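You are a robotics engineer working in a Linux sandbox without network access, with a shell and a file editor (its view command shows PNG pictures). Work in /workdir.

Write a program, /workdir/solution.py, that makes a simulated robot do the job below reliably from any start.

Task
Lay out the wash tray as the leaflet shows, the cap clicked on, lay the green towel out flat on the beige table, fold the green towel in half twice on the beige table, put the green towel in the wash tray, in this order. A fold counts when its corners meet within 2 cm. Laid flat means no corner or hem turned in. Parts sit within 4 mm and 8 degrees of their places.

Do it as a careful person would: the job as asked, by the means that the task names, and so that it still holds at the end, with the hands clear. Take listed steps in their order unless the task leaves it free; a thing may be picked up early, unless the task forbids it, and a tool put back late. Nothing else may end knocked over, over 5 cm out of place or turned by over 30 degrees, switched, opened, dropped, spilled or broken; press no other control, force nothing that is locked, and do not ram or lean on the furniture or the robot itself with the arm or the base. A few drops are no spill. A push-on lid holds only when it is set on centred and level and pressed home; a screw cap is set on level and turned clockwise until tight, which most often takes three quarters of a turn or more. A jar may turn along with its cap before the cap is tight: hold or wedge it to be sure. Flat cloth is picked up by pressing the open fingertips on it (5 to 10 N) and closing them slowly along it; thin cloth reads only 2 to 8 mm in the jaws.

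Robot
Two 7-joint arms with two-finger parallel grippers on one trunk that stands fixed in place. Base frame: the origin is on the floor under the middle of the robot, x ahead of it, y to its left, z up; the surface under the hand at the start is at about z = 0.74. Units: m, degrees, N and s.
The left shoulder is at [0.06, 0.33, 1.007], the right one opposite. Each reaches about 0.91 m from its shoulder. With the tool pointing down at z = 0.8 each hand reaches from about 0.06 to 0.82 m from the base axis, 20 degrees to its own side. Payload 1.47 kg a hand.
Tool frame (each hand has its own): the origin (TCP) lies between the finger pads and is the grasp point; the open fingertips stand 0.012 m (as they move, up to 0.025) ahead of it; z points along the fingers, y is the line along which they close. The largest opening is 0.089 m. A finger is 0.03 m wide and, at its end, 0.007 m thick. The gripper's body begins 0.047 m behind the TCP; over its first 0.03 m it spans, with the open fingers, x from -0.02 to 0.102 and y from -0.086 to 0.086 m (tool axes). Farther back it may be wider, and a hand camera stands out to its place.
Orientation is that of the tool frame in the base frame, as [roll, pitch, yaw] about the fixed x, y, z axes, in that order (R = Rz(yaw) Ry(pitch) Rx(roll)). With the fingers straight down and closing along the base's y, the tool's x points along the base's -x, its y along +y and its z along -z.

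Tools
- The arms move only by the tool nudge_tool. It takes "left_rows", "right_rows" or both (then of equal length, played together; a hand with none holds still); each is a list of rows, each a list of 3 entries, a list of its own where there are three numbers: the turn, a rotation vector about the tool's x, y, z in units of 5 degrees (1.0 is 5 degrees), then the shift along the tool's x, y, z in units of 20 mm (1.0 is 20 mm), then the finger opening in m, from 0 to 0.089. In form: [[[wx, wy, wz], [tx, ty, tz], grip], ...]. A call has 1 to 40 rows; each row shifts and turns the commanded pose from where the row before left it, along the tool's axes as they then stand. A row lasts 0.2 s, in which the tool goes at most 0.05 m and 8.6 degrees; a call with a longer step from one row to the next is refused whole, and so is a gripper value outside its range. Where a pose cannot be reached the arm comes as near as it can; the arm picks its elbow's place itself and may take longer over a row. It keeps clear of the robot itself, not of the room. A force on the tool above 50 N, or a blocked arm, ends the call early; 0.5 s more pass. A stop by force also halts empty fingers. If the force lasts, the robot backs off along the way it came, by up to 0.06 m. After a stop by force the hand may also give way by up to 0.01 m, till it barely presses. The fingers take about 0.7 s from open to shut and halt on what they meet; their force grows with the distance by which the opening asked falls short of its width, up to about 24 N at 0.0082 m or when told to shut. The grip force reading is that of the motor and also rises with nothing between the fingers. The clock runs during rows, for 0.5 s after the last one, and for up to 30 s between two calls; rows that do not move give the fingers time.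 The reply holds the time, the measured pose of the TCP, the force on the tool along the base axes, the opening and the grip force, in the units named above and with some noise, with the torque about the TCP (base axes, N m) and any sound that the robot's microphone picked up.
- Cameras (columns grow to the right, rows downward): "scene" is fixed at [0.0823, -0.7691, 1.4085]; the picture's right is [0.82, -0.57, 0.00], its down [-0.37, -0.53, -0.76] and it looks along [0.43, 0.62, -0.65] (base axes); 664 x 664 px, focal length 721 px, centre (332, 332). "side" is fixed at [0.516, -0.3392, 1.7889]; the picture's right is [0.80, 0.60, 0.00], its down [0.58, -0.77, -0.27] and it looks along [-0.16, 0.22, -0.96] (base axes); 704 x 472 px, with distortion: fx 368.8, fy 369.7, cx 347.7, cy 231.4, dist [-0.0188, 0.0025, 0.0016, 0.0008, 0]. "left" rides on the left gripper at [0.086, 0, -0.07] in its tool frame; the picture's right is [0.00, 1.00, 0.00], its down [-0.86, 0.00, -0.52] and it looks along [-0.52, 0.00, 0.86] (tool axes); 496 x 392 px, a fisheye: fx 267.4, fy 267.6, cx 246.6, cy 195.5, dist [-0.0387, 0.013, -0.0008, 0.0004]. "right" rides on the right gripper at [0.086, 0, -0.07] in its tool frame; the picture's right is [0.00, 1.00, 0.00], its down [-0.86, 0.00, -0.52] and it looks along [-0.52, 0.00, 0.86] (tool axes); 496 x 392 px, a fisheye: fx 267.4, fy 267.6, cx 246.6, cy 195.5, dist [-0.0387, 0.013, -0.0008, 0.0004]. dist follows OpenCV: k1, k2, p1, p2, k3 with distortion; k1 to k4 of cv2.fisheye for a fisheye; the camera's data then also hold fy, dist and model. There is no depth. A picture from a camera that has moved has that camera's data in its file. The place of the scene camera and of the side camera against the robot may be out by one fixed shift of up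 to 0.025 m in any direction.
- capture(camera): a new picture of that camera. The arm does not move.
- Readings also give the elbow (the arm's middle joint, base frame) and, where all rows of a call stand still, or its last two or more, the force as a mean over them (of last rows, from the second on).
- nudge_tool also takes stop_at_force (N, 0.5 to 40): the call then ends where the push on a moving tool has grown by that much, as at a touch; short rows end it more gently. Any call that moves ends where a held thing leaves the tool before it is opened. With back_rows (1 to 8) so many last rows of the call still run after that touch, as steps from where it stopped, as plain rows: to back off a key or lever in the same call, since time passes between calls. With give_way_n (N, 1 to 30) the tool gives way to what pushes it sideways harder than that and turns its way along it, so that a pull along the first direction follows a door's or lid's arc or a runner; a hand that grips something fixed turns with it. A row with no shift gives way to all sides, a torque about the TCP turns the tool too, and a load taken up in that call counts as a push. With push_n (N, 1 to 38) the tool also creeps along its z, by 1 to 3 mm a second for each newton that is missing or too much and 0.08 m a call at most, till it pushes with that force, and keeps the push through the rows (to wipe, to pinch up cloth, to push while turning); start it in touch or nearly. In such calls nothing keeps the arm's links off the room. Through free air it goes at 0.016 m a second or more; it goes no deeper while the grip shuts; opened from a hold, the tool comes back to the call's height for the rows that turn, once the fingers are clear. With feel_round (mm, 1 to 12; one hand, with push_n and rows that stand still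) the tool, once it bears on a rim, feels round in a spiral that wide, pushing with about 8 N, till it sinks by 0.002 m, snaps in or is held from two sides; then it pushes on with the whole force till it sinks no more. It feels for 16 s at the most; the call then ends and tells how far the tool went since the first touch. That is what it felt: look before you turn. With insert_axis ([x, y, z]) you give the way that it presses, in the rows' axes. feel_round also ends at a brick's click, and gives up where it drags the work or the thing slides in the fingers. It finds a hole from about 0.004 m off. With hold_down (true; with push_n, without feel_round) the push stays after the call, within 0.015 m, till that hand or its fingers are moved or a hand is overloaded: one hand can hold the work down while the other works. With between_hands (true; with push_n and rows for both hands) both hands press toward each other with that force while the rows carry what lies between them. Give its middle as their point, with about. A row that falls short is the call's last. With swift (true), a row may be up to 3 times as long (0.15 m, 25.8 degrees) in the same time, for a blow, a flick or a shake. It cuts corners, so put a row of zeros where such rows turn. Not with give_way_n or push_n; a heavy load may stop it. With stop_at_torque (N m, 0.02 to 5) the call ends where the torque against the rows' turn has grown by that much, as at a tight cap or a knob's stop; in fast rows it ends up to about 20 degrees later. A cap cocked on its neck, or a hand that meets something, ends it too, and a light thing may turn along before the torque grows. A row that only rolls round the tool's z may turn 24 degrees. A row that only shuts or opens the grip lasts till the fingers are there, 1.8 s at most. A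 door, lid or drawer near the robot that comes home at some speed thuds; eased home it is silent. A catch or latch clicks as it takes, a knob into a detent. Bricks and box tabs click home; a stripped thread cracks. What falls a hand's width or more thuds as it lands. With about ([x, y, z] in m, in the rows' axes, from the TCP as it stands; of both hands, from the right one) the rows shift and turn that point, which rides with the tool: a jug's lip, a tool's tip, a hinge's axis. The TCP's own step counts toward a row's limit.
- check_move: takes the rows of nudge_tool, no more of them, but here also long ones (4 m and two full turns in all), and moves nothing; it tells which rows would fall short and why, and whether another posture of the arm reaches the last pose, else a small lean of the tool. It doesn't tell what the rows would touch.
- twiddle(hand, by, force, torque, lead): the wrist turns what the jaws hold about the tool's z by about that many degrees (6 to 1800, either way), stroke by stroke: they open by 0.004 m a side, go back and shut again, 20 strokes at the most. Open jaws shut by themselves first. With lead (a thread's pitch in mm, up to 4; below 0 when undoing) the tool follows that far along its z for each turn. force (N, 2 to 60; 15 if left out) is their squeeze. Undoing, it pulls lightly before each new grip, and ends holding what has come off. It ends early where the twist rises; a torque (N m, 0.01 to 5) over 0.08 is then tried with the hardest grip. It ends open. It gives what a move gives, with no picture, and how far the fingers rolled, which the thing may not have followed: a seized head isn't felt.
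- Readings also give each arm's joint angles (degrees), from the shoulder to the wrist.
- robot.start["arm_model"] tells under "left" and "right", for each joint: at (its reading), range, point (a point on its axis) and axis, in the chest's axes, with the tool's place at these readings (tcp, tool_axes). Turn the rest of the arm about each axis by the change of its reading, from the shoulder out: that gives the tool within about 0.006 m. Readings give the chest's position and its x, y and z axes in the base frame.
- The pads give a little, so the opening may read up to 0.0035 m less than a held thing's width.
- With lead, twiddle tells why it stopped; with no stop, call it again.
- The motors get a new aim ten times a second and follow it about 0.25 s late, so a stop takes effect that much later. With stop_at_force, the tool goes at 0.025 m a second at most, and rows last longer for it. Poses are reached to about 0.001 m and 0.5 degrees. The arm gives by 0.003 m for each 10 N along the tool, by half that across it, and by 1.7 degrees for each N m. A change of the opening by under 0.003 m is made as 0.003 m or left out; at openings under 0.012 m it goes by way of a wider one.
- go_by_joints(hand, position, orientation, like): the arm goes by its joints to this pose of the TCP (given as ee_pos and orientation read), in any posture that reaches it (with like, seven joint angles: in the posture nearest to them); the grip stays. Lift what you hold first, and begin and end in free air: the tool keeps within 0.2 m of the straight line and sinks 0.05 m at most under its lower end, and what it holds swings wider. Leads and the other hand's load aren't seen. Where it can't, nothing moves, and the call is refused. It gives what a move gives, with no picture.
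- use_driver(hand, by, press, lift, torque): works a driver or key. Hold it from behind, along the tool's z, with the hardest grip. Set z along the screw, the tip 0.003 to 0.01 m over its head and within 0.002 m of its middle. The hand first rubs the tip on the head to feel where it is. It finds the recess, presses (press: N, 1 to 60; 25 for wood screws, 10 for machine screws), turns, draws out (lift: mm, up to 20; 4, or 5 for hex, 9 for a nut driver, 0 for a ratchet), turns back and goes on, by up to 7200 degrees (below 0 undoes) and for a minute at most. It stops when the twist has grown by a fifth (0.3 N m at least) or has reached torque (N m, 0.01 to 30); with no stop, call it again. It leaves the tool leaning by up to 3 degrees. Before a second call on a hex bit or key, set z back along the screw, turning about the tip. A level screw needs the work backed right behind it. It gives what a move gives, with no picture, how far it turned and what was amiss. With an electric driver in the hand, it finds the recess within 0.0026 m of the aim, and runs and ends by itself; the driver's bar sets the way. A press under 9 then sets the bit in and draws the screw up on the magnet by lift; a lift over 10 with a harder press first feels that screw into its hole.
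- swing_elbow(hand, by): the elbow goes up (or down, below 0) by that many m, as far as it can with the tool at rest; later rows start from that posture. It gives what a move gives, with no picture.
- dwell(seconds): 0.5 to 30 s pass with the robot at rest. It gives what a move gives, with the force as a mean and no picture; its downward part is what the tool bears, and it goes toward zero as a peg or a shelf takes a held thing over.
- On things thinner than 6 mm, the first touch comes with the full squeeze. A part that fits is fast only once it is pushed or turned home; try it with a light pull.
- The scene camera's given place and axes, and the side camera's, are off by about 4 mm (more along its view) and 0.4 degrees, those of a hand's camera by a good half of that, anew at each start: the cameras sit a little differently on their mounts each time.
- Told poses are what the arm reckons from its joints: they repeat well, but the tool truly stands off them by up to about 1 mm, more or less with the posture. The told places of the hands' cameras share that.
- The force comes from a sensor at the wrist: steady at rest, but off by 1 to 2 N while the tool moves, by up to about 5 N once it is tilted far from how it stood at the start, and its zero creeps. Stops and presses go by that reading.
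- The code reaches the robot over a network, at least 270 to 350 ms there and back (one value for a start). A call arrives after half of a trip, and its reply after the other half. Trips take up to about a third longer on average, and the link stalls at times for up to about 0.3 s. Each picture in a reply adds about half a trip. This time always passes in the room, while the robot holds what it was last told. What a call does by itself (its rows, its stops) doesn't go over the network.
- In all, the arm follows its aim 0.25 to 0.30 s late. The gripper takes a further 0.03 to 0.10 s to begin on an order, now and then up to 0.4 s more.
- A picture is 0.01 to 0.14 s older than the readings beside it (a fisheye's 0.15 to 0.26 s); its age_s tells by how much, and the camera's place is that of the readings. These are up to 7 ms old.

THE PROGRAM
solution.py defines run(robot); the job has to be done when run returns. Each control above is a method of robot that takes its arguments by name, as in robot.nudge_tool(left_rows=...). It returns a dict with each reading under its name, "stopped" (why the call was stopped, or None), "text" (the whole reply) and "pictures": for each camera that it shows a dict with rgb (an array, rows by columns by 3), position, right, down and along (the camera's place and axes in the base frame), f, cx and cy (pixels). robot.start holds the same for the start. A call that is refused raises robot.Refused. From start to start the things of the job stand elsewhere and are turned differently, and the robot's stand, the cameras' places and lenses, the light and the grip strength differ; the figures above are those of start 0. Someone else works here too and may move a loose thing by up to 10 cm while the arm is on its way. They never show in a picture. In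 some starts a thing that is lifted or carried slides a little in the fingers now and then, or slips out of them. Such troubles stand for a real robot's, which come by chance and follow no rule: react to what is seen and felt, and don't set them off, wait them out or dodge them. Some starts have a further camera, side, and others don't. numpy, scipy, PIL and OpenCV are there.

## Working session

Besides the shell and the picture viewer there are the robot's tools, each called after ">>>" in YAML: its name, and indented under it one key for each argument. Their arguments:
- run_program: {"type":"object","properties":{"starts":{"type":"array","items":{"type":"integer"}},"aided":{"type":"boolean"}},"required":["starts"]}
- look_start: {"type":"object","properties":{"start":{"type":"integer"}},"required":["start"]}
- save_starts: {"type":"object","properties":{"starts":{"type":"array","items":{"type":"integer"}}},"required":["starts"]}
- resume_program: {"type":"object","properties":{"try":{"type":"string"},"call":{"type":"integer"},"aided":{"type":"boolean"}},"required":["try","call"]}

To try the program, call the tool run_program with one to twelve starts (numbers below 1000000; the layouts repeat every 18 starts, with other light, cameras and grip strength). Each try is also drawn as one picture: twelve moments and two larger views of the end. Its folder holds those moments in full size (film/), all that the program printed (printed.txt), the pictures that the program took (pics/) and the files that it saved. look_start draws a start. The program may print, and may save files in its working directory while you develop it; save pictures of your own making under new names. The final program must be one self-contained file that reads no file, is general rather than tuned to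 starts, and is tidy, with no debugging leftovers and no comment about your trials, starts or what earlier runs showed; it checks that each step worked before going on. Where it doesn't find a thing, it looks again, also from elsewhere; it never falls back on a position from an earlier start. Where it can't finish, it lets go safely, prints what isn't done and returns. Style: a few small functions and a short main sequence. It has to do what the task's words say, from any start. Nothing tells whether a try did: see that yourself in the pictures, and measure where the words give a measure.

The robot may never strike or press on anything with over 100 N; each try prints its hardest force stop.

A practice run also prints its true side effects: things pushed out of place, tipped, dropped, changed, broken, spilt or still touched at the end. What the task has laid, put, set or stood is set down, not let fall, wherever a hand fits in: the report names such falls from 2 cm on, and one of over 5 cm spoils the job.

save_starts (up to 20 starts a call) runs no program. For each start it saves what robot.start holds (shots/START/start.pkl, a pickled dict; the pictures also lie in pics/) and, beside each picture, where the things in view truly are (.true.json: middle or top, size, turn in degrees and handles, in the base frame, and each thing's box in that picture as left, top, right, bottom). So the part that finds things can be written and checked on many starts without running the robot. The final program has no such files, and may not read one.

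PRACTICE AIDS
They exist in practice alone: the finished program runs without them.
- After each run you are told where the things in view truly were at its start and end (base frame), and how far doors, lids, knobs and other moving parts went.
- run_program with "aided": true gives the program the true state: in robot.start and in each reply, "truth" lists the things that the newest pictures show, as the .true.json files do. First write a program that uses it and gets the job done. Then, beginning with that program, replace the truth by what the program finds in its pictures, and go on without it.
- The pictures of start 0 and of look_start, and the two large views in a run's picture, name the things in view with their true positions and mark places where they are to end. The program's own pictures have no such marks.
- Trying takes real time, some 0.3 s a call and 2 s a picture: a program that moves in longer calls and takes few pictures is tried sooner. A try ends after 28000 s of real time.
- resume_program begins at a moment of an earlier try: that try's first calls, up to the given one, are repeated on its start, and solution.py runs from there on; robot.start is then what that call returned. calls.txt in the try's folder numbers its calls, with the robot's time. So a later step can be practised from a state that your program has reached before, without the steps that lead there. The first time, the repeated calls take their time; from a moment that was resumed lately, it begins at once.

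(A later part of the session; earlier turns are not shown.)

```bash
cd /workdir; cat src/cam.py src/shapes.py
```

```text
# ---------------------------------------------------------------- pictures

# log(red/green), log(blue/green) and log brightness, each against the beige table
COLOURS = {
    "table": [(0, 0, 0), (0, 0.02, -0.5)],
    "white": [(-0.055, 0.13, 0.35), (-0.06, 0.14, -0.15)],
    "grey": [(-0.09, 0.18, -0.7)],
    "dark": [(0, 0.1, -1.5)],
    "wood": [(0.2, -0.11, -0.3), (0.27, -0.2, -0.9)],
    "green": [(-0.64, -0.15, -0.6), (-0.3, -0.05, -0.45), (-0.6, -0.1, -1.4)],
    "pink": [(0.38, 0.28, 0.1)],
    "magenta": [(0.58, 0.43, -0.55)],
    "orange": [(0.5, -0.55, -0.25), (0.62, -0.7, -0.7)],
    "yellow": [(0.13, -0.65, -0.2), (0.15, -1.2, -0.8)],
    "blue": [(-0.7, 0.65, -0.7)],
}
NAMES = list(COLOURS)
FINGER_ROWS = 335


def tint(rgb):
    logs = np.log(cv2.GaussianBlur(rgb.astype(np.float32), (0, 0), 1.0) + 4)
    return np.stack([logs[..., 0] - logs[..., 1], logs[..., 2] - logs[..., 1], logs.mean(-1)], -1)


def sample(image, pixels):
    """Reads an image between its pixels; 0 beyond its edge."""
    return ndimage.map_coordinates(image, [pixels[..., 1], pixels[..., 0]], order=1)


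class View:
    """A picture of a hand's fisheye camera: its geometry and the colour name of each pixel."""

    def __init__(self, picture, mount=np.zeros(6), beige=None):
        self.rgb = picture["rgb"]
        self.told = np.array(picture["position"], float), np.array([picture[k] for k in ("right", "down", "along")], float).T
        self.focal = np.array([picture["f"], picture["fy"]])
        self.centre = np.array([picture["cx"], picture["cy"]])
        self.lens = np.r_[picture["dist"][::-1], 1.0]
        self.remount(mount)
        self.tint = tint(self.rgb)
        self.beige = self.table_tint() if beige is None else beige
        self.tint -= self.beige
        shades = [(index, shade) for index, name in enumerate(NAMES) for shade in COLOURS[name]]
        distance = [(((self.tint - np.float32(shade)) * np.float32([1, 1, 0.16])) ** 2).sum(-1) for _, shade in shades]
        self.labels = np.array([index for index, _ in shades])[np.argmin(distance, 0)]
        self.labels[FINGER_ROWS:] = NAMES.index("dark")
        blocked = cv2.morphologyEx(self.mask("dark"), cv2.MORPH_OPEN, np.ones((9, 9)))
        self.clear = 1 - cv2.dilate(blocked, np.ones((7, 7)))

    def remount(self, mount):
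        """Corrects the told pose by a shift (m) and a turn (rad) along the camera's axes."""
        place, axes = self.told
        self.place, self.axes = place + axes @ mount[:3], axes @ Rotation.from_rotvec(mount[3:]).as_matrix()

    def table_tint(self):
        """The commonest light tint in front of the robot."""
        pixels = self.pixels(np.mgrid[0.3:0.8:0.01, -0.3:0.4:0.01, TABLE:TABLE + 0.001].reshape(3, -1).T).astype(int)
        columns, rows = pixels[np.all((pixels > 5) & (pixels < [490, 300]), 1)].T
        tints = self.tint[rows, columns][self.tint[rows, columns, 2] > 3.8]
        alike = np.linalg.norm(tints[::10, None, :2] - tints[:, :2], axis=2) < 0.03
        return np.median(tints[alike[alike.sum(1).argmax()]], 0)

    def mask(self, *names):
        return np.isin(self.labels, [NAMES.index(name) for name in names]).astype(np.float32)

    def pixels(self, points):
        local = (points - self.place) @ self.axes
        radius = np.hypot(local[..., 0], local[..., 1]) + 1e-12
        angle = np.minimum(np.arctan2(radius, local[..., 2]), 1.5)
        return self.centre + self.focal * local[..., :2] * (angle * np.polyval(self.lens, angle ** 2) / radius)[..., None]

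    def rays(self, pixels):
        flat = (np.asarray(pixels, float) - self.centre) / self.focal
        angle = radius = np.linalg.norm(flat, axis=-1) + 1e-12
        for _ in range(5):
            angle = radius / np.polyval(self.lens, angle ** 2)
        return np.concatenate([flat * (np.sin(angle) / radius)[..., None], np.cos(angle)[..., None]], -1) @ self.axes.T

    def ground(self, pixels, height=0.0):
        """Where the rays of these pixels come down to a height over the table."""
        rays = self.rays(pixels)
        return self.place + rays * ((TABLE + height - self.place[2]) / np.minimum(rays[..., 2], -1e-3))[..., None]


# ---------------------------------------------------------------- rigid things; a pose is [x, y, height of the foot, yaw]

class Shape:
    """A convex thing of one colour: a rounded rectangle, drawn in by some inset at each height."""

    def __init__(self, colours, length, width, radius, profile):
        self.colours, self.length, self.width = colours.split(), length, width
        self.height, self.round = profile[-1][0], radius * 2 >= length
        self.middle = (profile[0][0] + self.height) / 2
        ways = heading(np.arange(7.5, 360, 15)).T
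        centres = np.sign(ways) * (np.array([length, width]) / 2 - radius)
        self.points = np.vstack([np.c_[centres + ways * (radius - inset), np.full(len(ways), z)] for z, inset in profile])
        box = np.array(list(itertools.product(*(np.linspace(-0.5, 0.5, count) for count in (7, 5, 7)))))
        box = box[np.hypot(box[:, 0], box[:, 1]) < (0.57 if self.round else 1)]
        self.solid = (box + UP / 2) * [length, width, self.height]


def posed(points, pose):
    return points @ turn(UP, pose[3]).T + at(pose[:2], pose[2])


def outline(shape, pose, view, count=80):
    """Points of the shape that lie along its outline in a view, with their pixels and outward normals."""
    rays = posed(shape.points, pose) - view.place
    flat = rays[:, :2] / np.maximum(-rays[:, 2:], 1e-3)
    loop = cv2.convexHull(flat.astype(np.float32), returnPoints=False).ravel()
    loop = np.r_[loop, loop[0]]
    run = np.r_[0, np.cumsum(np.linalg.norm(np.diff(flat[loop], axis=0), axis=1))]
    points = np.stack([np.interp(np.linspace(0, run[-1], count, endpoint=False), run, c) for c in shape.points[loop].T], 1)
    pixels = view.pixels(posed(points, pose))
    normals = (np.roll(pixels, 1, 0) - np.roll(pixels, -1, 0))[:, ::-1] * [1, -1]
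    normals *= np.sign(np.sum(normals * (pixels - pixels.mean(0)))) / (np.linalg.norm(normals, axis=1, keepdims=True) + 1e-9)
    return points, pixels, normals


def edges(shape, pose, view, reach):
    """Outline points whose colour edge lies within reach (m), that edge's pixels, the normals, and how many were in sight."""
    points, pixels, normals = outline(shape, pose, view)
    span = max(2.5, reach * view.focal[0] / np.linalg.norm(at(pose[:2], pose[2]) - view.place))
    steps = np.arange(-span - 1, span + 1.01, 0.5)
    lines = pixels[:, None] + steps[:, None] * normals[:, None]
    profile = ndimage.gaussian_filter1d(sample(view.mask(*shape.colours), lines), 2.0, axis=1, mode="nearest")
    fall = profile[:, :-1] - profile[:, 1:]
    crossing = (profile[:, :-1] >= 0.5) & (profile[:, 1:] < 0.5)
    offsets = steps[:-1] + 0.5 * (profile[:, :-1] - 0.5) / np.maximum(fall, 1e-6)
    offset = offsets[np.arange(len(points)), np.where(crossing, np.abs(offsets), 1e9).argmin(1)]
    found = pixels + np.clip(offset, -99, 99)[:, None] * normals
    in_sight = (sample(view.clear, pixels) > 0.99) & ((pose[2] < 0.007) | (pose[2] + points[:, 2] > DECK))
    good = crossing.any(1) & in_sight & (sample(view.clear, found) > 0.99)
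    return points[good], found[good], normals[good], in_sight.sum()


def misfit(pose, views, matches):
    return np.concatenate([np.sum((view.pixels(posed(points, pose)) - found) * normals, 1)
                           for view, (points, found, normals, _) in zip(views, matches)])


def fit(shape, pose, views, free=(0, 1, 3), reaches=(0.015, 0.008, 0.004, 0.002)):
    """Fits the shape's outline to the views; gives the pose and the share of the outline that agrees."""
    pose, free = np.array(pose, float), [i for i in free if i != 3 or not shape.round]
    scale = np.array([0.001, 0.001, 0.001, 1.0])[free]

    def moved(change):
        return pose + np.bincount(free, change * scale, 4)

    for reach in reaches:
        matches = [edges(shape, pose, view, reach) for view in views]
        if sum(len(match[0]) for match in matches) < 15:
            return pose, 0.0
        pose = moved(optimize.least_squares(lambda change: np.r_[misfit(moved(change), views, matches), 0.05 * change],
                                            np.zeros(len(free)), loss="cauchy", f_scale=reach * 350, max_nfev=8).x)
    return pose, np.sum(np.abs(misfit(pose, views, matches)) < 2.2) / max(sum(match[3] for match in matches), 45)


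def find(shape, views, wanted=lambda pose: True, height=0.0):
    """The pose that agrees best with all views, starting from the blobs of the shape's colour in each."""
    tried, best = [], (None, 0.0)
    for view in views:
        mask = cv2.morphologyEx(view.mask(*shape.colours), cv2.MORPH_OPEN, np.ones((3, 3))).astype(np.uint8)
        for contour in cv2.findContours(mask, cv2.RETR_EXTERNAL, cv2.CHAIN_APPROX_NONE)[0]:
            centre, sides, yaw = cv2.minAreaRect(view.ground(contour[:, 0], height + shape.middle)[:, :2].astype(np.float32))
            pose = np.array([*centre, height, yaw + 90 * (sides[1] > sides[0])])
            sized = 0.5 * shape.width < min(sides) and max(sides) < 1.3 * shape.length + 2 * shape.height
            if not sized or not wanted(pose) or sum(np.linalg.norm(pose[:2] - old) < 0.01 for old in tried) > 1:
                continue
            tried.append(pose[:2])
            best = max(best, fit(shape, pose, views), key=lambda result: result[1])
    return best


def calibrate(shape, pose, views):
    """The camera's true seat on its mount, and the shape's pose, from views of it from several sides."""
    scale, state = np.r_[0.001, 0.001, 0, 0.2, [0.001] * 3, [0.002] * 3], np.zeros(10)

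    def errors(state, matches):
        for view in views:
            view.remount(state[4:] * scale[4:])
        return np.r_[misfit(pose + state[:4] * scale[:4], views, matches), 0.01 * state[:4], 0.7 * state[4:]]

    for reach in (0.01, 0.005, 0.003):
        matches = [edges(shape, pose + state[:4] * scale[:4], view, reach) for view in views]
        state = optimize.least_squares(errors, state, args=(matches,), loss="cauchy", f_scale=reach * 250).x
        errors(state, matches)
    return state[4:] * scale[4:], pose + state[:4] * scale[:4]


TRAY = Shape("wood", 0.306, 0.290, 0.0005, [(0, 0), (0.028, 0)])
DISH = Shape("white grey", 0.090, 0.058, 0.006, [(0, 0.003), (0.0175, 0)])
SOAP = Shape("pink", 0.074, 0.044, 0.008, [(0, 0.007), (0.002, 0.002), (0.007, 0), (0.019, 0), (0.024, 0.002), (0.026, 0.007)])
SCRUBBER = Shape("orange", 0.076, 0.032, 0.005, [(0.014, 0.002), (0.017, 0), (0.026, 0), (0.030, 0.003)])
BOTTLE = Shape("yellow", 0.050, 0.050, 0.025, [(0, 0.002), (0.003, 0), (0.074, 0), (0.106, 0.012)])
CAP = Shape("white grey", 0.033, 0.033, 0.0165, [(0, 0), (0.021, 0), (0.023, 0.002)])
```

```bash
cd /workdir; cat src/room.py src/dev.py
```

```text
# ---------------------------------------------------------------- the work place

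# how high a thing of each colour may stand over the table
TALLEST = {"table": -1, "white": 0.27, "grey": 0.07, "dark": 1, "wood": 0.03, "green": 0.08, "pink": 0.16,
           "magenta": 0.16, "orange": 0.04, "yellow": 0.11, "blue": 0.14}
HIGH = TABLE + 0.27
PARK = {"left": (np.array([0.36, 0.40, 1.10]), down(35, -15)), "right": (np.array([0.36, -0.40, 1.10]), down(-35, -15))}


def obstacles(views):
    """Points of a 1 cm grid that stand on the table and that every view shows as filled by something."""
    grid = np.moveaxis(np.mgrid[0.15:1.05:0.01, -0.7:0.8:0.01, TABLE + 0.01:TABLE + 0.275:0.01], 0, -1)
    filled, seen = np.ones(grid.shape[:3], bool), np.zeros(grid.shape[:3])
    for view in views:
        points = grid[filled]
        pixels = view.pixels(points)
        shown = sample(view.clear, pixels) > 0.99
        tallest = ndimage.maximum_filter(np.array([TALLEST[name] for name in NAMES], np.float32)[view.labels], 3)
        seen[filled] += shown
        filled[filled.copy()] = ~shown | (sample(tallest, pixels) > points[:, 2] - TABLE - 0.005)
    filled &= seen >= 3
    for level in range(1, filled.shape[2]):
        below = ndimage.binary_closing(filled[..., level - 1], np.ones((3, 3))) | filled[..., level - 1]
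        filled[..., level] &= below | np.roll(below, 1, 0)
    return grid[filled]


def hand_spheres(gap):
    """The gripper as spheres [x, y, z, radius] in the tool frame."""
    half = [(0.007, gap / 2 + 0.005, 0.012, 0.008), (-0.007, gap / 2 + 0.005, 0.012, 0.008), (0, gap / 2 + 0.008, -0.015, 0.015),
            (0, gap / 2 + 0.02, -0.045, 0.018), (0, gap / 2 + 0.03, -0.065, 0.016),
            (0, 0.018, -0.075, 0.036), (0, 0.018, -0.11, 0.036), (0, 0.015, -0.14, 0.038)]
    middle = [(-0.042, 0, -0.098, 0.024), (0.088, 0, -0.075, 0.022), (0.06, 0, -0.11, 0.012), (0, 0, -0.18, 0.045), (0, 0, -0.24, 0.055)]
    return np.vstack([half, np.array(half) * [1, -1, 1, 1], middle])


class Bench(Arms):
    """The robot together with what it has seen of the table."""

    def __init__(self, robot):
        super().__init__(robot)
        self.mount = {hand: np.zeros(6) for hand in SIDE}
        self.beige = {hand: View(robot.start["pictures"][hand]).beige for hand in SIDE}
        self.views, self.tray, self.clutter = [], None, None

    def look(self, hand):
        return View(self.robot.capture(camera=hand)["pictures"][hand], self.mount[hand], self.beige[hand])

    def travel(self, hand, place, axes, grip=None):
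        """Takes an empty hand up, over and down to a pose."""
        here, high = self.place(hand), HIGH
        if np.linalg.norm(here - place) < 0.07 and Rotation.from_matrix(axes @ self.axes(hand).T).magnitude() < 0.3:
            return self.move(hand, place, axes, grip)
        if here[2] < high - 0.01:
            self.move(hand, self.over(hand, here, self.axes(hand), high), speed=0.24)
        above = self.over(hand, place, axes, high)
        if not self.swing(hand, above, axes):
            self.park(OTHER[hand])
            if not self.swing(hand, above, axes):
                return False
        if np.linalg.norm(above - place) > 0.002 or grip is not None and abs(grip - self.grip[hand]) > 0.002:
            return self.move(hand, place, axes, grip, speed=0.24)
        return True

    def over(self, hand, place, axes, height):
        """A place at that height over the given one, drawn toward the shoulder as far as the arm needs it."""
        inward = unit((self.model[hand].shoulder - place) * [1, 1, 0])
        for shift in np.arange(0, 0.2, 0.02):
            above = np.r_[place[:2], max(place[2], height)] + shift * inward
            if self.model[hand].solve(above, axes, margin=3.0) is not None:
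                return above
        return np.r_[place[:2], max(place[2], height)]

    def park(self, hand):
        place, axes = PARK[hand]
        if np.linalg.norm(self.place(hand) - place) > 0.02:
            if self.place(hand)[2] < HIGH - 0.01:
                self.move(hand, self.over(hand, self.place(hand), self.axes(hand), HIGH), speed=0.24)
            self.swing(hand, place, axes)

    def survey(self, shift=0.0):
        """Pictures of the whole table from both hands, and the clutter that they show."""
        self.views = []
        for hand, far in (("left", 0.22), ("right", -0.13)):
            self.park(OTHER[hand])
            for place, axes in ((np.array([0.43, SIDE[hand] * 0.05 + shift, 1.09]), down(-SIDE[hand] * 10, -12)),
                                (np.array([0.69, far + shift, 1.09]), down(180, 25, 0)), PARK[hand]):
                if self.travel(hand, place, axes, OPEN):
                    self.views.append(self.look(hand))
        self.clutter = obstacles(self.views)

    def measure_tray(self):
        """Finds the tray and uses it to calibrate the right hand's camera."""
        for shift in (0.0, -0.06, 0.06):
            self.survey(shift)
            pose, agreement = find(TRAY, self.views)
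            if agreement > 0.3:
                break
        else:
            raise Failed("the wash tray was not found")
        pose[3] = wrap(pose[3], 90)
        own = self.views[-3:]
        for yaw, height, ahead in ((-90, 0.15, 0.10), (-180, 0.24, 0.08), (-270, 0.15, 0.10)):
            place, axes = posed(np.array([ahead, 0, height]), pose), down(yaw + pose[3], -8)
            if self.travel("right", place, axes):
                own.append(self.look("right"))
        self.mount["right"], self.tray = calibrate(TRAY, pose, own)
        self.views += own[3:]
        self.clutter = obstacles(self.views)

    def in_tray(self, x, y, height=0.0):
        return posed(np.array([x, y, height]), self.tray)

    def on_table(self, pose):
        x, y = (pose[:2] - self.tray[:2]) @ turn(UP, self.tray[3])[:2, :2]
        return -0.19 < x < 0.5 and -0.2 < y < 0.85


def room(tree, poses, gap, load=np.zeros((0, 3))):
    """The least distance from the gripper, and from points that it carries, to the points of a tree."""
    spheres = np.vstack([hand_spheres(gap), np.c_[load, np.zeros(len(load))]])
    centres = np.array([place + spheres[:, :3] @ axes.T for place, axes in poses])
    over_table = np.where(spheres[:, 3] > 0.015, centres[..., 2] - TABLE, 1.0)
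    return (np.minimum(tree.query(centres, distance_upper_bound=0.12)[0], over_table) - spheres[:, 3]).min()


# ---- development only
import pickle, time
np.set_printoptions(precision=4, suppress=True, linewidth=200)
_LOG = open('log.txt', 'w')
def print(*a, **k):
    _LOG.write(' '.join(str(x) for x in a) + '\n'); _LOG.flush()
note = print; _T0 = time.time()
class Spy:
    def __init__(s, robot):
        s._r = robot; s.start = robot.start; s.Refused = robot.Refused; s.n = 0; s.truth = {}; s._see(robot.start)
        pickle.dump({a: b for a, b in robot.start.items() if a != 'text'}, open('start.pkl', 'wb'))
    def _see(s, r):
        for t in r.get('truth') or []:
            key = t['name'] + (' top' if t['name'] == 'wash tray' and 'top' in t else '')
            old = s.truth.get(key); s.truth[key] = t
            if old and t['name'].split()[-1] in ('dish', 'soap', 'scrubber', 'cap', 'tray') + (('bottle',) if 'lotion' in key else ()) and 'centre' in t and (old['centre'], old.get('yaw'), old.get('tilt')) != (t['centre'], t.get('yaw'), t.get('tilt')):
                print('     TRUE', key, t['centre'], t.get('yaw'), t.get('tilt'))
            if key == 'green towel' and (not old or old['own_corners'] != t['own_corners']):
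                print('     TRUE towel', t['own_corners'], t['top_z'], t['lies_open'], {k: v for k, v in t.items() if k not in ('name', 'centre', 'corners', 'own_corners', 'top_z', 'lies_open', 'box')} or '')
    def __getattr__(s, name):
        f = getattr(s._r, name)
        def call(**k):
            t0 = time.time()
            try: r = f(**k)
            except s.Refused as e:
                print('   REFUSED', name, str(e)[:200]); raise
            s.n += 1
            if name == 'capture':
                pickle.dump(({a: b for a, b in r.items() if a != 'text'}), open('cap%03d.pkl' % s.n, 'wb'))
                print('  #%d capture %s real %.0f took %.1f' % (s.n, k['camera'], time.time() - _T0, time.time() - t0))
            elif 't' in r:
                hs = [h for h in SIDE if h + '_rows' in k or k.get('hand') == h]
                o = {a: b for a, b in k.items() if not a.endswith('_rows') and a not in ('hand', 'position', 'orientation', 'like')}
                extra = [l[:170] for l in r['text'].split('\n') if not l.startswith(('t:', 'left_', 'right_', 'chest', 'left joints allow', 'right joints allow', 'truth')) and 'as much as was asked' not in l]
                print('  #%d %.1f (%.1f) %s %s' % (s.n, r['t'], time.time() - t0, name[:5], o or ''), *['%s %s F%s g%.1f/%.0f q%s' % (h[0], r[h + '_ee_pos'], r.get(h + '_mean force', r[h + '_force']), r[h + '_finger_gap'] * 1000, r[h + '_grasp_force'], [int(x) for x in r[h + '_joint angles']]) for h in hs], 'STOP' if r['stopped'] else '', *extra)
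            s._see(r)
            return r
        return call
```

```bash
cd /workdir; cat tw.py eb.py
```

```text
def corners(b):
    return np.array(b.robot.truth['green towel']['own_corners'])

def snap(b):
    b.robot.capture(camera='scene')

def tf(b, P):
    return (np.asarray(P)[..., :2] - b.tray[:2]) @ turn(UP, b.tray[3])[:2, :2]

def silhouette(view, h=0.005):
    pts = np.moveaxis(np.mgrid[0.1:0.95:0.002, -0.65:0.5:0.002, TABLE + h:TABLE + h + 0.001], 0, -1)[:, :, 0]
    m = cv2.morphologyEx((sample(view.mask('green'), view.pixels(pts)) > 0.5).astype(np.uint8), cv2.MORPH_OPEN, np.ones((2, 2)))
    lab, n = ndimage.label(cv2.morphologyEx(m, cv2.MORPH_CLOSE, np.ones((11, 11))))
    return pts[lab == 1 + np.bincount(lab.ravel())[1:].argmax()][:, :2]

def outward(sil, c):
    near = sil[np.linalg.norm(sil - c[:2], axis=1) < 0.045]
    return bearing(c[:2] - near.mean(0))

def overview(b, y=0.37, x=0.0, h=0.34, tag=''):
    b.park('left')
    b.travel('right', b.in_tray(x + 0.07, y, h), down(0, -20), OPEN)
    v = b.look('right'); C = corners(b)
    print('RESULT', tag, (tf(b, C) * 1000).round().astype(int).tolist(), 'z', ((C[:, 2] - TABLE) * 1000).round(), 'd01,12,23,30,02,13', [int(np.linalg.norm(C[i] - C[j]) * 1000) for i, j in ((0, 1), (1, 2), (2, 3), (3, 0), (0, 2), (1, 3))], b.robot.truth['green towel']['top_z'], b.robot.truth['green towel']['lies_open'])
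    return v, C

def pinch(b, hand, xy, axes, gap=0.04, shift=np.zeros(2), push=7, above=0.045):
    b.travel(hand, at(xy, above), axes, gap)
    b.move(hand, at(xy, 0.012), stop_at_force=3)
    b.move(hand, least=2, push_n=push)
    b.move(hand, b.place(hand) + np.r_[shift, 0], grip=0.0, least=6, push_n=push)

def hem(b, hand, edge, out, depth, yaw, margin=0.008, push=7, tilt=0, above=0.045):
    """pin with the inner finger, sweep with the outer"""
    pinch(b, hand, edge - out * (depth - margin) / 2, down(yaw, -tilt, bearing(out)), depth + margin, -out * ((depth + margin) / 2 - 0.003), push, above)

def rise(b, hands):
    b.follow([{h: (b.place(h) + 0.05 * UP, None, None) for h in hands}, {h: (b.place(h) + 0.24 * UP, None, None) for h in hands}], speed=0.22)

def spheres(pose, gap):
    s = hand_spheres(gap); return pose[0] + s[:, :3] @ pose[1].T, s[:, 3]

def apart(p, q, gap):
    (a, r), (c, s) = spheres(p, gap), spheres(q, gap)
    return (np.linalg.norm(a[:, None] - c, axis=2) - r[:, None] - s).min()

def lay(b, tree, pair, way, widest):
    pair = dict(zip(('right', 'left'), sorted(pair, key=lambda c: c[0][1])))
    line = bearing(pair['left'][0] - pair['right'][0]); spin = wrap(90 - line)
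    near = max(-0.15, 0.295 - b.tray[0]); x0, x1 = (near - 0.03, min(near + 0.26, 0.135)) if way > 0 else (near + 0.29, near + 0.012)
    options = {}
    for hand, (tip, out) in pair.items():
        options[hand] = []
        for (offset, cost), stray in itertools.product(((0, 0), (180, 0), (45, 25), (-45, 25), (135, 25), (-135, 25)), (0, 30, -30, 60, -60, 90, -90)):
            yaw = out + offset; xy = tip - (0.025 if cost else 0.02) * heading(out)
            change = spin + wrap(SIDE[hand] * (90 - 40 * way) - out - spin) + stray
            poses = [(at(xy, 0.03), down(yaw))] + [(b.in_tray(x, 0.367 + SIDE[hand] * widest / 2, z), down(yaw + change)) for x, z in ((x0, 0.3), (0.0, 0.15), (x1, 0.03))]
            q = [b.model[hand].solve(*p, margin=5.0) for p in poses]
            if any(j is None for j in q) or any(abs(j[6] - j[0] - q[0][6] + q[0][0] - SIDE[hand] * change) > 90 for j in q[1:]): continue
            free = room(tree, poses, 0.04)
            options[hand].append((cost + abs(stray) + 10000 * max(0.01 - free, 0), xy, yaw, change, free))
    d0 = np.linalg.norm(pair['left'][0] - pair['right'][0])
    def total(l, r):
        ends = [(np.array([0, s * d0 / 2 - s * 0.02, 1]), down(o[2] + spin)) for s, o in ((1, l), (-1, r))]
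        return l[0] + r[0] + 10000 * max(0.025 - apart((at(l[1], 0), down(l[2])), (at(r[1], 0), down(r[2])), 0.04), 0)
    best = dict(zip(('left', 'right'), min(itertools.product(options['left'], options['right']), key=lambda o: total(*o))))
    print('lay', pair, best, total(best['left'], best['right']))
    for hand in ('right', 'left'):
        pinch(b, hand, best[hand][1], down(best[hand][2]), above=0.06)
    P = {h: b.place(h) for h in SIDE}; mid = (P['left'] + P['right'])[:2] / 2; w = np.linalg.norm(P['left'] - P['right']); line = bearing(P['left'] - P['right'])
    def both(mid, line, w, z, share):
        return {h: (at(mid + SIDE[h] * w / 2 * heading(line), z), down(best[h][2] + (best[h][3] if share > 1 else share * spin)), None) for h in SIDE}
    T = lambda x: b.in_tray(x, 0.367)[:2]
    xs = x0 + 0.06 * way
    b.follow([both(mid, line, w, 0.12, 0), both((mid + T(xs)) / 2, (line + 90) / 2, w, 0.25, 0.5), both(T(xs), 90, w, 0.32, 1)], speed=0.18)
    for _ in range(4):
        b.follow([{h: (both(T(xs), 90, 0.47, 0.32, 1)[h][0], None, None) for h in SIDE}], speed=0.025, stop_at_force=2.5)
        b.now = b.robot.dwell(seconds=0.5)
        print('tension', b.force('right') - b.force('left'))
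        if (b.force('right') - b.force('left'))[1] > 2 or np.linalg.norm(b.place('left') - b.place('right')) > 0.46: break
    span = np.linalg.norm(b.place('left') - b.place('right')); print('span', span); snap(b)
    w = min(span - 0.008, widest)
    half = {h: (both(T((xs + x0) / 2), 90, w, 0.31, 1)[h][0], down(best[h][2] + (spin + best[h][3]) / 2), None) for h in SIDE}
    b.follow([half, both(T(x0), 90, w, 0.295, 2), both(T(x1 - way * 0.035), 90, w, 0.045, 2), both(T(x1), 90, w, 0.029, 2)], speed=0.13)
    b.follow([{h: (None, None, 0.045) for h in SIDE}], least=4)
    rise(b, SIDE)

def fold(b, jobs, depth, layers, pitch=0, beyond=0.6, tilt=0):
    """jobs: hand -> (edge point, outward, target edge point, yaw)"""
    for hand, (edge, out, goal, yaw) in jobs.items():
        if depth: hem(b, hand, edge, out, depth, yaw, tilt=tilt)
        else: pinch(b, hand, edge - 0.014 * out, down(yaw), 0.04, push=10)
    print('PINCHED', (tf(b, corners(b)) * 1000).round().astype(int).tolist())
    start = {h: b.place(h)[:2] for h in jobs}; end = {h: j[2] + j[1] * (depth or 0.025) * beyond for h, j in jobs.items()}
    way = -list(jobs.values())[0][1]; low = 0.033 + 0.005 * layers
    def pose(h, s, f):
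        L = np.linalg.norm(end[h] - start[h]); axes = down(jobs[h][3], -pitch * s, bearing(way))
        return at(start[h] + s * (end[h] - start[h]), 0.003 + (low - 0.028) * s + f * L / 2) - 0.025 * axes[:, 2], axes, None
    b.follow([{h: pose(h, s, f) for h in jobs} for s, f in ((0.03, 0.2), (0.17, 0.55), (0.35, 0.78), (0.5, 0.85), (0.65, 0.68), (0.8, 0.38), (0.92, 0.1), (1, 0))], speed=0.1)
    print('HELD', (tf(b, corners(b)) * 1000).round().astype(int).tolist(), {h: (tf(b, end[h]) * 1000).round() for h in jobs}); snap(b)
    b.follow([{h: (None, None, 0.025) for h in jobs}], least=3)
    b.follow([{h: (b.place(h) + np.r_[way * 0.012, 0.02], None, None) for h in jobs}], speed=0.05)
    rise(b, jobs)

def clear_parts(b):
    spots = [(0.26, 0.72), (0.26, 0.6)]
    snap(b)
    for name, w, seat in (('white soap dish', 0.058, (0.085, 0.02, 90)), ('pink soap', 0.044, (0.085, 0.024, 90)), ('orange hand scrubber', 0.032, (-0.008, 0.018, 0)), ('white push cap', 0.033, (-0.09, 0.008, 0))):
        t = b.robot.truth.get(name)
        if not t or tf(b, t['centre'])[0] > 0.22: continue
        yaw = t['yaw'] + 90 * (name[0] == 'o'); hand = 'right' if tf(b, t['centre'])[1] < 0.42 else 'left'
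        yaw = wrap(yaw + 140, 180) - 140 if hand == 'right' else wrap(yaw - 90, 180) + 90
        b.park(OTHER[hand]); b.travel(hand, at(t['centre'], 0.034), down(yaw), w + 0.02); b.move(hand, grip=w - 0.012, least=4)
        g, gy = (b.in_tray(0.1055, seat[0], seat[1] + 0.04), -90 if seat[2] else -180) if hand == 'right' else (b.in_tray(*spots.pop(0), 0.037), yaw)
        via = [(b.in_tray(0.26, 0.5, 0.07), None, None)] if hand == 'left' else []
        b.follow([{hand: p} for p in [(at(t['centre'], 0.09), None, None), *via, (g + 0.04 * UP, down(gy), None), (g, None, None)]], speed=0.2)
        b.move(hand, grip=w + 0.012, least=2)
VARIANTS = {  # (x0, y0): order, depth 1, depth 2, pitch, carry
    0: ('L', 0.025, 0.025, 0, 'A'), 2: ('L', 0.018, 0.025, 35, 'mid'), 3: ('L', 0.021, 0, 55, 'A'),
    4: ('S', 0.018, 0.02, 0, 'mid'), 12: ('S', 0.022, 0.03, 25, 'A'), 17: ('L', 0.014, 0.018, 0, 'open')}
KEYS = KEYS_HERE
def run(robot):
    import traceback
    try:
        key = min(KEYS, key=lambda k: np.linalg.norm(np.array(KEYS[k]) - robot.start['pictures']['scene']['position']))
        order, d1, d2, pitch, carry = VARIANTS[key]; print(key, VARIANTS[key])
        b = Bench(Spy(robot)); b.measure_tray(); print('tray', b.tray, b.mount['right'] * 1000)
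        T = lambda x, y, h=0: b.in_tray(x, y, h)[:2]
        P = tf(b, b.clutter); tree = cKDTree(b.clutter[(P[:, 1] > 0.6) & (P[:, 0] < 0.2) | (P[:, 0] > 0.22) & (P[:, 1] < 0.29) | (P[:, 1] < 0.15)])
        clear_parts(b)
        v, C = overview(b, tag='heap'); sil = silhouette(v)
        lay(b, tree, [(C[i, :2], outward(sil, C[i])) for i in (1, 3)], 1, 0.37)
        for k in range(3):
            v, C = overview(b, tag='laid'); sil = silhouette(v)
            if b.robot.truth['green towel']['lies_open'] > 0.9: break
            lay(b, tree, [(C[i, :2], outward(sil, C[i])) for i in (1, 2)], -1, 0.385)
        P = tf(b, C); side = {h: sorted(np.argsort(-SIDE[h] * P[:, 1])[:2], key=lambda i: P[i, 0]) for h in SIDE}
        near = {h: C[side[h][0], :2] for h in SIDE}; far = {h: C[side[h][1], :2] for h in SIDE}
        ey = unit(far['left'] + near['left'] - far['right'] - near['right']); ex = np.array([ey[1], -ey[0]]); a = bearing(ex)
        if order == 'L':
            fold(b, {h: (far[h] - SIDE[h] * 0.016 * ey, ex, near[h] - SIDE[h] * 0.016 * ey, a + SIDE[h] * 90) for h in ('right', 'left')}, d1, 1)
            v, C = overview(b, tag='fold1'); sil = tf(b, silhouette(v, 0.01)); P = tf(b, C)
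            L = sil[sil[:, 1] > 0.5]; R = sil[sil[:, 1] < 0.22]
            s = T((L[:, 0].min() + L[:, 0].max()) / 2, np.sort(P[:, 1])[2:].mean()); g = T((R[:, 0].min() + R[:, 0].max()) / 2, np.sort(P[:, 1])[:2].mean())
            hand = 'right'
            fold(b, {hand: (s, ey, g, a + (-180 if d2 else -90))}, d2, 2, pitch, tilt=5)
        else:
            hn, hf = ('right', 'left') if b.tray[1] > -0.36 else ('left', 'right')
            fold(b, {hn: (near['left'] + 0.016 * ex, ey, near['right'] + 0.016 * ex, a), hf: (far['left'] - 0.016 * ex, ey, far['right'] - 0.016 * ex, a + 180)}, d1, 1)
            v, C = overview(b, y=0.3, tag='fold1'); sil = tf(b, silhouette(v, 0.01)); P = tf(b, C)
            F = sil[sil[:, 0] > sil[:, 0].max() - 0.06]; N = sil[sil[:, 0] < sil[:, 0].min() + 0.06]; o = np.argsort(P[:, 0])
            fy, ny = F[:, 1].max() - 0.025, N[:, 1].max() - 0.025
            fx, nx = F[abs(F[:, 1] - fy) < 0.004][:, 0].max(), N[abs(N[:, 1] - ny) < 0.004][:, 0].min()
            rs = np.array([P[o[2:], 0].mean(), P[o[2:], 1].max() + 0.016]); rg = np.array([P[o[:2], 0].mean(), P[o[:2], 1].max() + 0.016])
            fold(b, {'right': (T(*rs), ex, T(*rg), a + 90), 'left': (T(fx, fy), ex, T(nx, ny), a - 90)}, d2, 2, pitch, tilt=5)
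        v, C = overview(b, y=0.27, x=-0.07, h=0.25, tag='fold2'); sil = tf(b, silhouette(v, 0.015)); snap(b)
        m = (sil.max(0) + sil.min(0)) / 2; k = int(order == 'L'); sgn = -1 if carry == 'open' else 1
        band = sil[abs(sil[:, 1 - k] - m[1 - k]) < 0.015]; e = m.copy(); e[k] = band[:, k].max() if sgn > 0 else band[:, k].min(); out = sgn * (ey if k else ex)
        yaw = a + (180 if k else -90); length = np.ptp(sil[:, k]); bay = np.array([-0.044, 0.0])
        if carry == 'mid':
            pinch(b, 'right', T(*m), down(yaw), 0.08, push=10, above=0.07)
            g = T(*bay); path = [at(T(*m), 0.16), at(g, 0.16), at(g, 0.045)]
        else:
            hem(b, 'right', T(*e), out, 0.035, yaw, margin=0.012, push=10, tilt=8, above=0.07)
            g = T(*bay) + out * (length / 2 - 0.025); p = b.place('right')[:2]
            path = [at(p - out * length * 0.6, length * 0.7), at(p - out * length * 0.6, length + 0.08), at(g - out * length * 0.9, length + 0.08), at(g - out * length * 0.85, length + 0.02), at(g - out * 0.02, 0.06), at(g, 0.045)]
        b.follow([{'right': (p, None, None)} for p in path[:len(path) // 2]], speed=0.1); snap(b)
        b.follow([{'right': (p, None, None)} for p in path[len(path) // 2:]], speed=0.1)
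        b.move('right', grip=0.07 if carry == 'mid' else 0.035, least=4); rise(b, ['right'])
        v, C = overview(b, y=0.0, x=-0.05, h=0.27, tag='tray')
    except Exception:
        print(traceback.format_exc())
```

```bash
cd /workdir; cat src/parts.py ea.py
```

```text
# ---------------------------------------------------------------- the parts of the wash tray

def label_signs(pose, view):
    """For each degree round the bottle, how surely a view shows its white label (above 0) or its yellow wall."""
    pose, normals = fit(BOTTLE, pose, [view], reaches=(0.004, 0.002))[0], np.c_[heading(np.arange(360)).T, np.zeros(360)]
    ring = at(pose[:2], pose[2]) + 0.025 * normals + np.linspace(0.04, 0.062, 5)[:, None, None] * UP
    distance, pixels = np.linalg.norm(view.place - ring, axis=-1), view.pixels(ring)
    facing = np.clip(np.sum((view.place - ring) * normals, -1) / distance - 0.2, 0, 1) * sample(view.clear, pixels)
    return np.sum(facing ** 2 / distance * np.clip(4 * sample(view.tint[..., 1], pixels) + 1.4, -1, 1), 0)


def label_bearing(signs):
    score = ndimage.uniform_filter1d(signs, 161, mode="wrap")
    return bearing(heading(np.flatnonzero(score > score.max() - 1e-4 * np.ptp(score))).sum(1))


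class Part:
    """A loose part: how high over its foot the fingertips take it, and where it was last seen."""

    def __init__(self, name, shape, tips):
        self.name, self.shape, self.tips, self.pose, self.signs = name, shape, tips, None, np.zeros(360)

    def holds(self):
        """Ways to take it, upright ones first: the yaw against its own, the lean, and its width between the fingers."""
        shape = self.shape
        sides = [(yaw, shape.width) for yaw in range(0, 360, 20 if shape.round else 180)]
        sides += [(yaw, shape.length) for yaw in (90, 270) if not shape.round and shape.length < 0.08]
        return [(yaw, lean, width) for lean in (0, -15, 15, -30, 30, -42, -54) for yaw, width in sides]

    def grasp(self, pose, hold):
        yaw, lean, width = hold
        axes = down(pose[3] + yaw, lean)
        pads = at(pose[:2], pose[2] + 0.006 + max(self.tips, 0.011 * bool(lean)))
        return pads + (0.006 - fingertip(width)) * axes[:, 2], axes

    def spot(self, views, wanted, heights=(0.0,)):
        """Takes its pose from the views, if they show it."""
        results = [] if self.pose is None else [fit(self.shape, self.pose, views)]
        for height in heights:
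            if not any(agreement > 0.7 for _, agreement in results):
                results.append(find(self.shape, views, wanted, height))
        pose, agreement = max(results, key=lambda result: result[1])
        if agreement < 0.35:
            note("spot", self.name, "NOT FOUND", results)
            return False
        if self.shape is BOTTLE:
            stayed = self.pose is not None and np.linalg.norm(pose[:2] - self.pose[:2]) < 0.008
            self.signs = stayed * self.signs + sum(label_signs(pose, view) for view in views)
            pose[3] = label_bearing(self.signs)
        elif self.pose is not None:
            pose[3] = self.pose[3] + (0 if self.shape.round else wrap(pose[3] - self.pose[3], 180))
        note("spot", self.name, pose, round(agreement, 2))
        self.pose = pose
        return True

    def off(self, goal):
        """How far it is from a pose: the shift in m, and the turn in degrees."""
        period = {BOTTLE: 360, CAP: 1e-6}.get(self.shape, 180)
        return np.linalg.norm(self.pose[:2] - goal[:2]), abs(wrap(self.pose[3] - goal[3], period))


class Layout:
    """Brings the parts to their places in the tray."""

    def __init__(self, bench):
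        self.bench, self.placed = bench, []
        self.parts = [Part("soap dish", DISH, 0.010), Part("soap", SOAP, 0.014), Part("scrubber", SCRUBBER, 0.016),
                      Part("bottle", BOTTLE, 0.046), Part("cap", CAP, 0.005)]
        self.take_stock()

    def take_stock(self):
        """Finds the parts that are not yet placed in the bench's survey, and takes all parts out of its clutter."""
        bench = self.bench
        for part in self.parts:
            if part in self.placed or part.spot(bench.views, bench.on_table, (0.0, BAY, DECK)):
                beside = cKDTree(posed(part.shape.solid, part.pose)[:, :2]).query(bench.clutter[:, :2])[0] < 0.022
                bench.clutter = bench.clutter[~beside]

    def tree(self, without):
        things = [posed(part.shape.solid, part.pose) for part in self.parts if part is not without and part.pose is not None]
        return cKDTree(np.vstack([self.bench.clutter, *things]))

    def goal(self, part):
        dish, _, _, bottle, _ = self.parts
        if part.shape is SOAP:
            return dish.pose + [0, 0, 0.004, 0]
        if part.shape is CAP:
            return bottle.pose + [0, 0, 0.086, 0]
        y, height, yaw = {DISH: (0.085, 0.020, 90), SCRUBBER: (-0.008, 0.018, 0), BOTTLE: (-0.0905, 0.008, 180)}[part.shape]
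        return np.r_[self.bench.in_tray(0.1055, y)[:2], height, yaw + self.bench.tray[3]]

    def carries(self, tree, hand, part, hold, goals):
        """Ways to carry the part to one of the goals, low ones first, each with the room that it leaves."""
        bench, (start, axes) = self.bench, part.grasp(part.pose, hold)
        load = (posed(part.shape.solid[::2], part.pose) - start) @ axes
        for height, goal, via in itertools.product((0.015, 0.05, 0.08, 0.12, 0.18), goals, ([], [(0.09, 0.2)], [(-0.02, 0.2)])):
            end, turned = part.grasp(goal, hold)
            first, last = (place + UP * max(height - foot, 0.036 * (foot > 0)) for place, foot in ((start, part.pose[2]), (end, goal[2])))
            between = [bench.in_tray(*point, start[2] - TABLE - part.pose[2] + max(height, 0.05)) for point in via]
            poses = [(first, axes)] + bench.route(hand, (first, axes), between + [last], turned)
            free = room(tree, poses, hold[2], load)
            if free > 0 and bench.reaches(hand, [(end, turned), poses[0]] + poses[::-2]):
                yield free, goal, poses

    def free_spots(self, tree, hand, part):
        """Poses on the table where the right hand can take the part upright."""
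        shoulder = self.bench.model[hand].shoulder[:2]
        spots = [self.bench.in_tray(x, y, 0.01) for y in (0.23, 0.29, 0.35, 0.41) for x in (0.14, 0.08, 0.2, 0.02, -0.04)]
        spots.sort(key=lambda spot: -round(min(tree.query(spot)[0], 0.085), 2))
        return [np.r_[spot[:2], 0, part.pose[3] + bearing(spot[:2] - shoulder) - bearing(part.pose[:2] - shoulder) + extra]
                for spot in spots if self.bench.reaches("right", [(spot + 0.15 * UP, down(180))]) for extra in (0, 50, -50)][:9]

    def plans(self, part, direct):
        """Ways to move the part, to its place if direct and else to a free spot, each with the room that it leaves."""
        bench, tree = self.bench, self.tree(part)
        for hold, hand in itertools.product(part.holds(), ("right", "left")):
            if direct and (hand == "left" or hold[1] or hold[2] > part.shape.width):
                continue
            place, axes = part.grasp(part.pose, hold)
            approach = [(place - back * axes[:, 2], axes) for back in (0, 0.03, 0.07, 0.11)]
            if not bench.reaches(hand, approach[::3]):
                continue
            free = room(tree, approach, min(hold[2] + 0.02, OPEN))
            if free < -0.02:
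                continue
            turns = {BOTTLE: [0], CAP: range(0, 360, 90)}.get(part.shape, [0, 180])
            goals = [self.goal(part) + [0, 0, 0, yaw] for yaw in turns] if direct else self.free_spots(tree, hand, part)
            way = first_roomy(self.carries(tree, hand, part, hold, goals), 0.012)
            if way:
                yield min(free, way[0]), hand, hold, *way[1:]

    def plan(self, part):
        best = first_roomy(itertools.chain(self.plans(part, True), self.plans(part, False)), 0.008)
        note("plan", part.name, best and best[:4], best and best[4][0][0])
        if not best:
            raise Failed(f"the {part.name} is out of reach")
        return best[1:]

    def approach(self, part, hand, hold):
        """Comes down to the part, looking at it on the way; False if it is not where it was."""
        bench, before = self.bench, part.pose
        bench.park(OTHER[hand])
        for back in (0.11, 0.05):
            place, axes = part.grasp(part.pose, hold)
            bench.travel(hand, place - back * axes[:, 2], axes, OPEN)
            if not part.spot([bench.look(hand)], lambda pose: np.linalg.norm(pose[:2] - before[:2]) < 0.16, [before[2]]):
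                part.pose = None
                return False
            shift, twist = part.off(before)
            if shift > 0.012 or twist > 12:
                return False
        return True

    def pick(self, part, hand, hold):
        bench, (place, axes) = self.bench, part.grasp(part.pose, hold)
        bench.move(hand, place - 0.03 * axes[:, 2], axes, min(hold[2] + 0.02, OPEN), speed=0.1, least=2)
        bench.move(hand, place, axes, stop_at_force=5)
        if np.linalg.norm(bench.place(hand) - place) < 0.008:
            bench.move(hand, grip=hold[2] + 0.004, least=2)
            bench.move(hand, grip=hold[2] - 0.012, least=5)
            if abs(bench.gap(hand) - hold[2]) < 0.006:
                return True
        self.let_go(hand, hold[2])
        return False

    def let_go(self, hand, width):
        bench = self.bench
        bench.move(hand, grip=min(width + 0.012, OPEN), least=3)
        bench.move(hand, bench.place(hand) - 0.05 * bench.axes(hand)[:, 2], speed=0.12)

    def sag(self, part, hand, hold):
        """How far the camera shows the part to hang below its intended seat in the fingers."""
        bench = self.bench
        yaw = bearing([bench.axes(hand)[1, 1], -bench.axes(hand)[0, 1]]) - hold[0]
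        meant = np.r_[bench.place(hand) - part.grasp(np.array([0, 0, 0, yaw]), hold)[0], yaw]
        seen, agreement = fit(part.shape, meant, [bench.look(hand)], [2], (0.008, 0.004, 0.002))
        note("inhand", meant, seen - meant, round(agreement, 2))
        return meant[2] - seen[2] if agreement > 0.2 else np.nan

    def set_down(self, part, hand, hold, goal, slide):
        """Lowers the part till it bears and works it in where it has met a rim; True if it is down."""
        bench, (place, axes) = self.bench, part.grasp(goal, hold)
        if goal[2] > 0:
            bench.move(hand, place + (0.028 + slide) * UP, axes, speed=0.1)
        bench.move(hand, place - 0.008 * UP, axes, speed=0.015 if goal[2] > 0 else 0.025, stop_at_force=4)
        push = 28 if part.shape is CAP else 10
        for options in ({}, {"feel_round": 4}):
            if goal[2] > 0 and bench.place(hand)[2] > place[2] + slide + (0.003 if options or part.shape is not CAP else -0.003):
                bench.move(hand, least=10, push_n=push, **options)
        note("down", bench.place(hand) - place, slide)
        return goal[2] == 0 or -0.006 < bench.place(hand)[2] - place[2] < slide + 0.004

    def shift(self, part):
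        """Moves the part once: to its place if that can be done, else to a free spot."""
        bench = self.bench
        hand, hold, goal, poses = self.plan(part)
        if not self.approach(part, hand, hold) or not self.pick(part, hand, hold):
            return
        sag = self.sag(part, hand, hold) if goal[2] > 0 else np.nan
        while True:
            bench.follow([{hand: (*pose, None)} for pose in poses], speed=0.15)
            part.pose, part.signs = goal, 0.1 * np.roll(part.signs, round(goal[3] - part.pose[3]))
            if abs(bench.gap(hand) - hold[2]) > 0.006:
                part.pose = None
                break
            slide = np.nan_to_num(self.sag(part, hand, hold) - sag) if goal[2] > 0 else 0.0
            if self.set_down(part, hand, hold, goal, np.clip(slide, 0, 0.012)):
                break
            tree = self.tree(part)
            way = first_roomy(self.carries(tree, hand, part, hold, self.free_spots(tree, hand, part)), 0.012)
            if not way:
                break
            _, goal, poses = way
        self.let_go(hand, hold[2])

    def seated(self, part):
        """Looks at the tray and the part from two sides and tells whether the part sits in its place."""
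        bench, goal, views = self.bench, self.goal(part), []
        if part.off(goal)[0] > 0.02:
            return False
        for yaw in (-55, 55):
            if bench.travel("right", at(goal[:2] - 0.07 * heading(yaw), 0.16), down(yaw), OPEN):
                views.append(bench.look("right"))
        tray, agreement = fit(TRAY, bench.tray, views)
        note("tray", tray, agreement)
        bench.tray = tray if agreement > 0.3 else bench.tray
        if not part.spot(views, lambda pose: True, ()):
            part.pose = None
            return False
        shift, twist = part.off(self.goal(part))
        rise = fit(part.shape, part.pose, views, (0, 1, 2, 3))[0][2] - goal[2]
        note("seated", part.name, shift, twist, rise)
        return shift < 0.003 and twist < 5 and rise < 0.003

    def put(self, part):
        for _ in range(12):
            if part.pose is None:
                self.bench.survey()
                self.take_stock()
            elif self.seated(part):
                return self.placed.append(part)
            elif part.pose is not None:
                self.shift(part)
        raise Failed(f"the {part.name} is not in its place")


def first_roomy(options, enough):
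    """The first option whose room is enough, else the roomiest."""
    best = None
    for option in options:
        if option[0] >= enough:
            return option
        best = option if best is None or option[0] > best[0] else best
    return best


def run(robot):
    import traceback
    robot = Spy(robot); b = Bench(robot)
    try:
        b.measure_tray(); print('tray', b.tray, b.mount['right']*1000)
        L = Layout(b)
        for part in L.parts: L.put(part)
        b.park('right')
    except Exception:
        print(traceback.format_exc())
```

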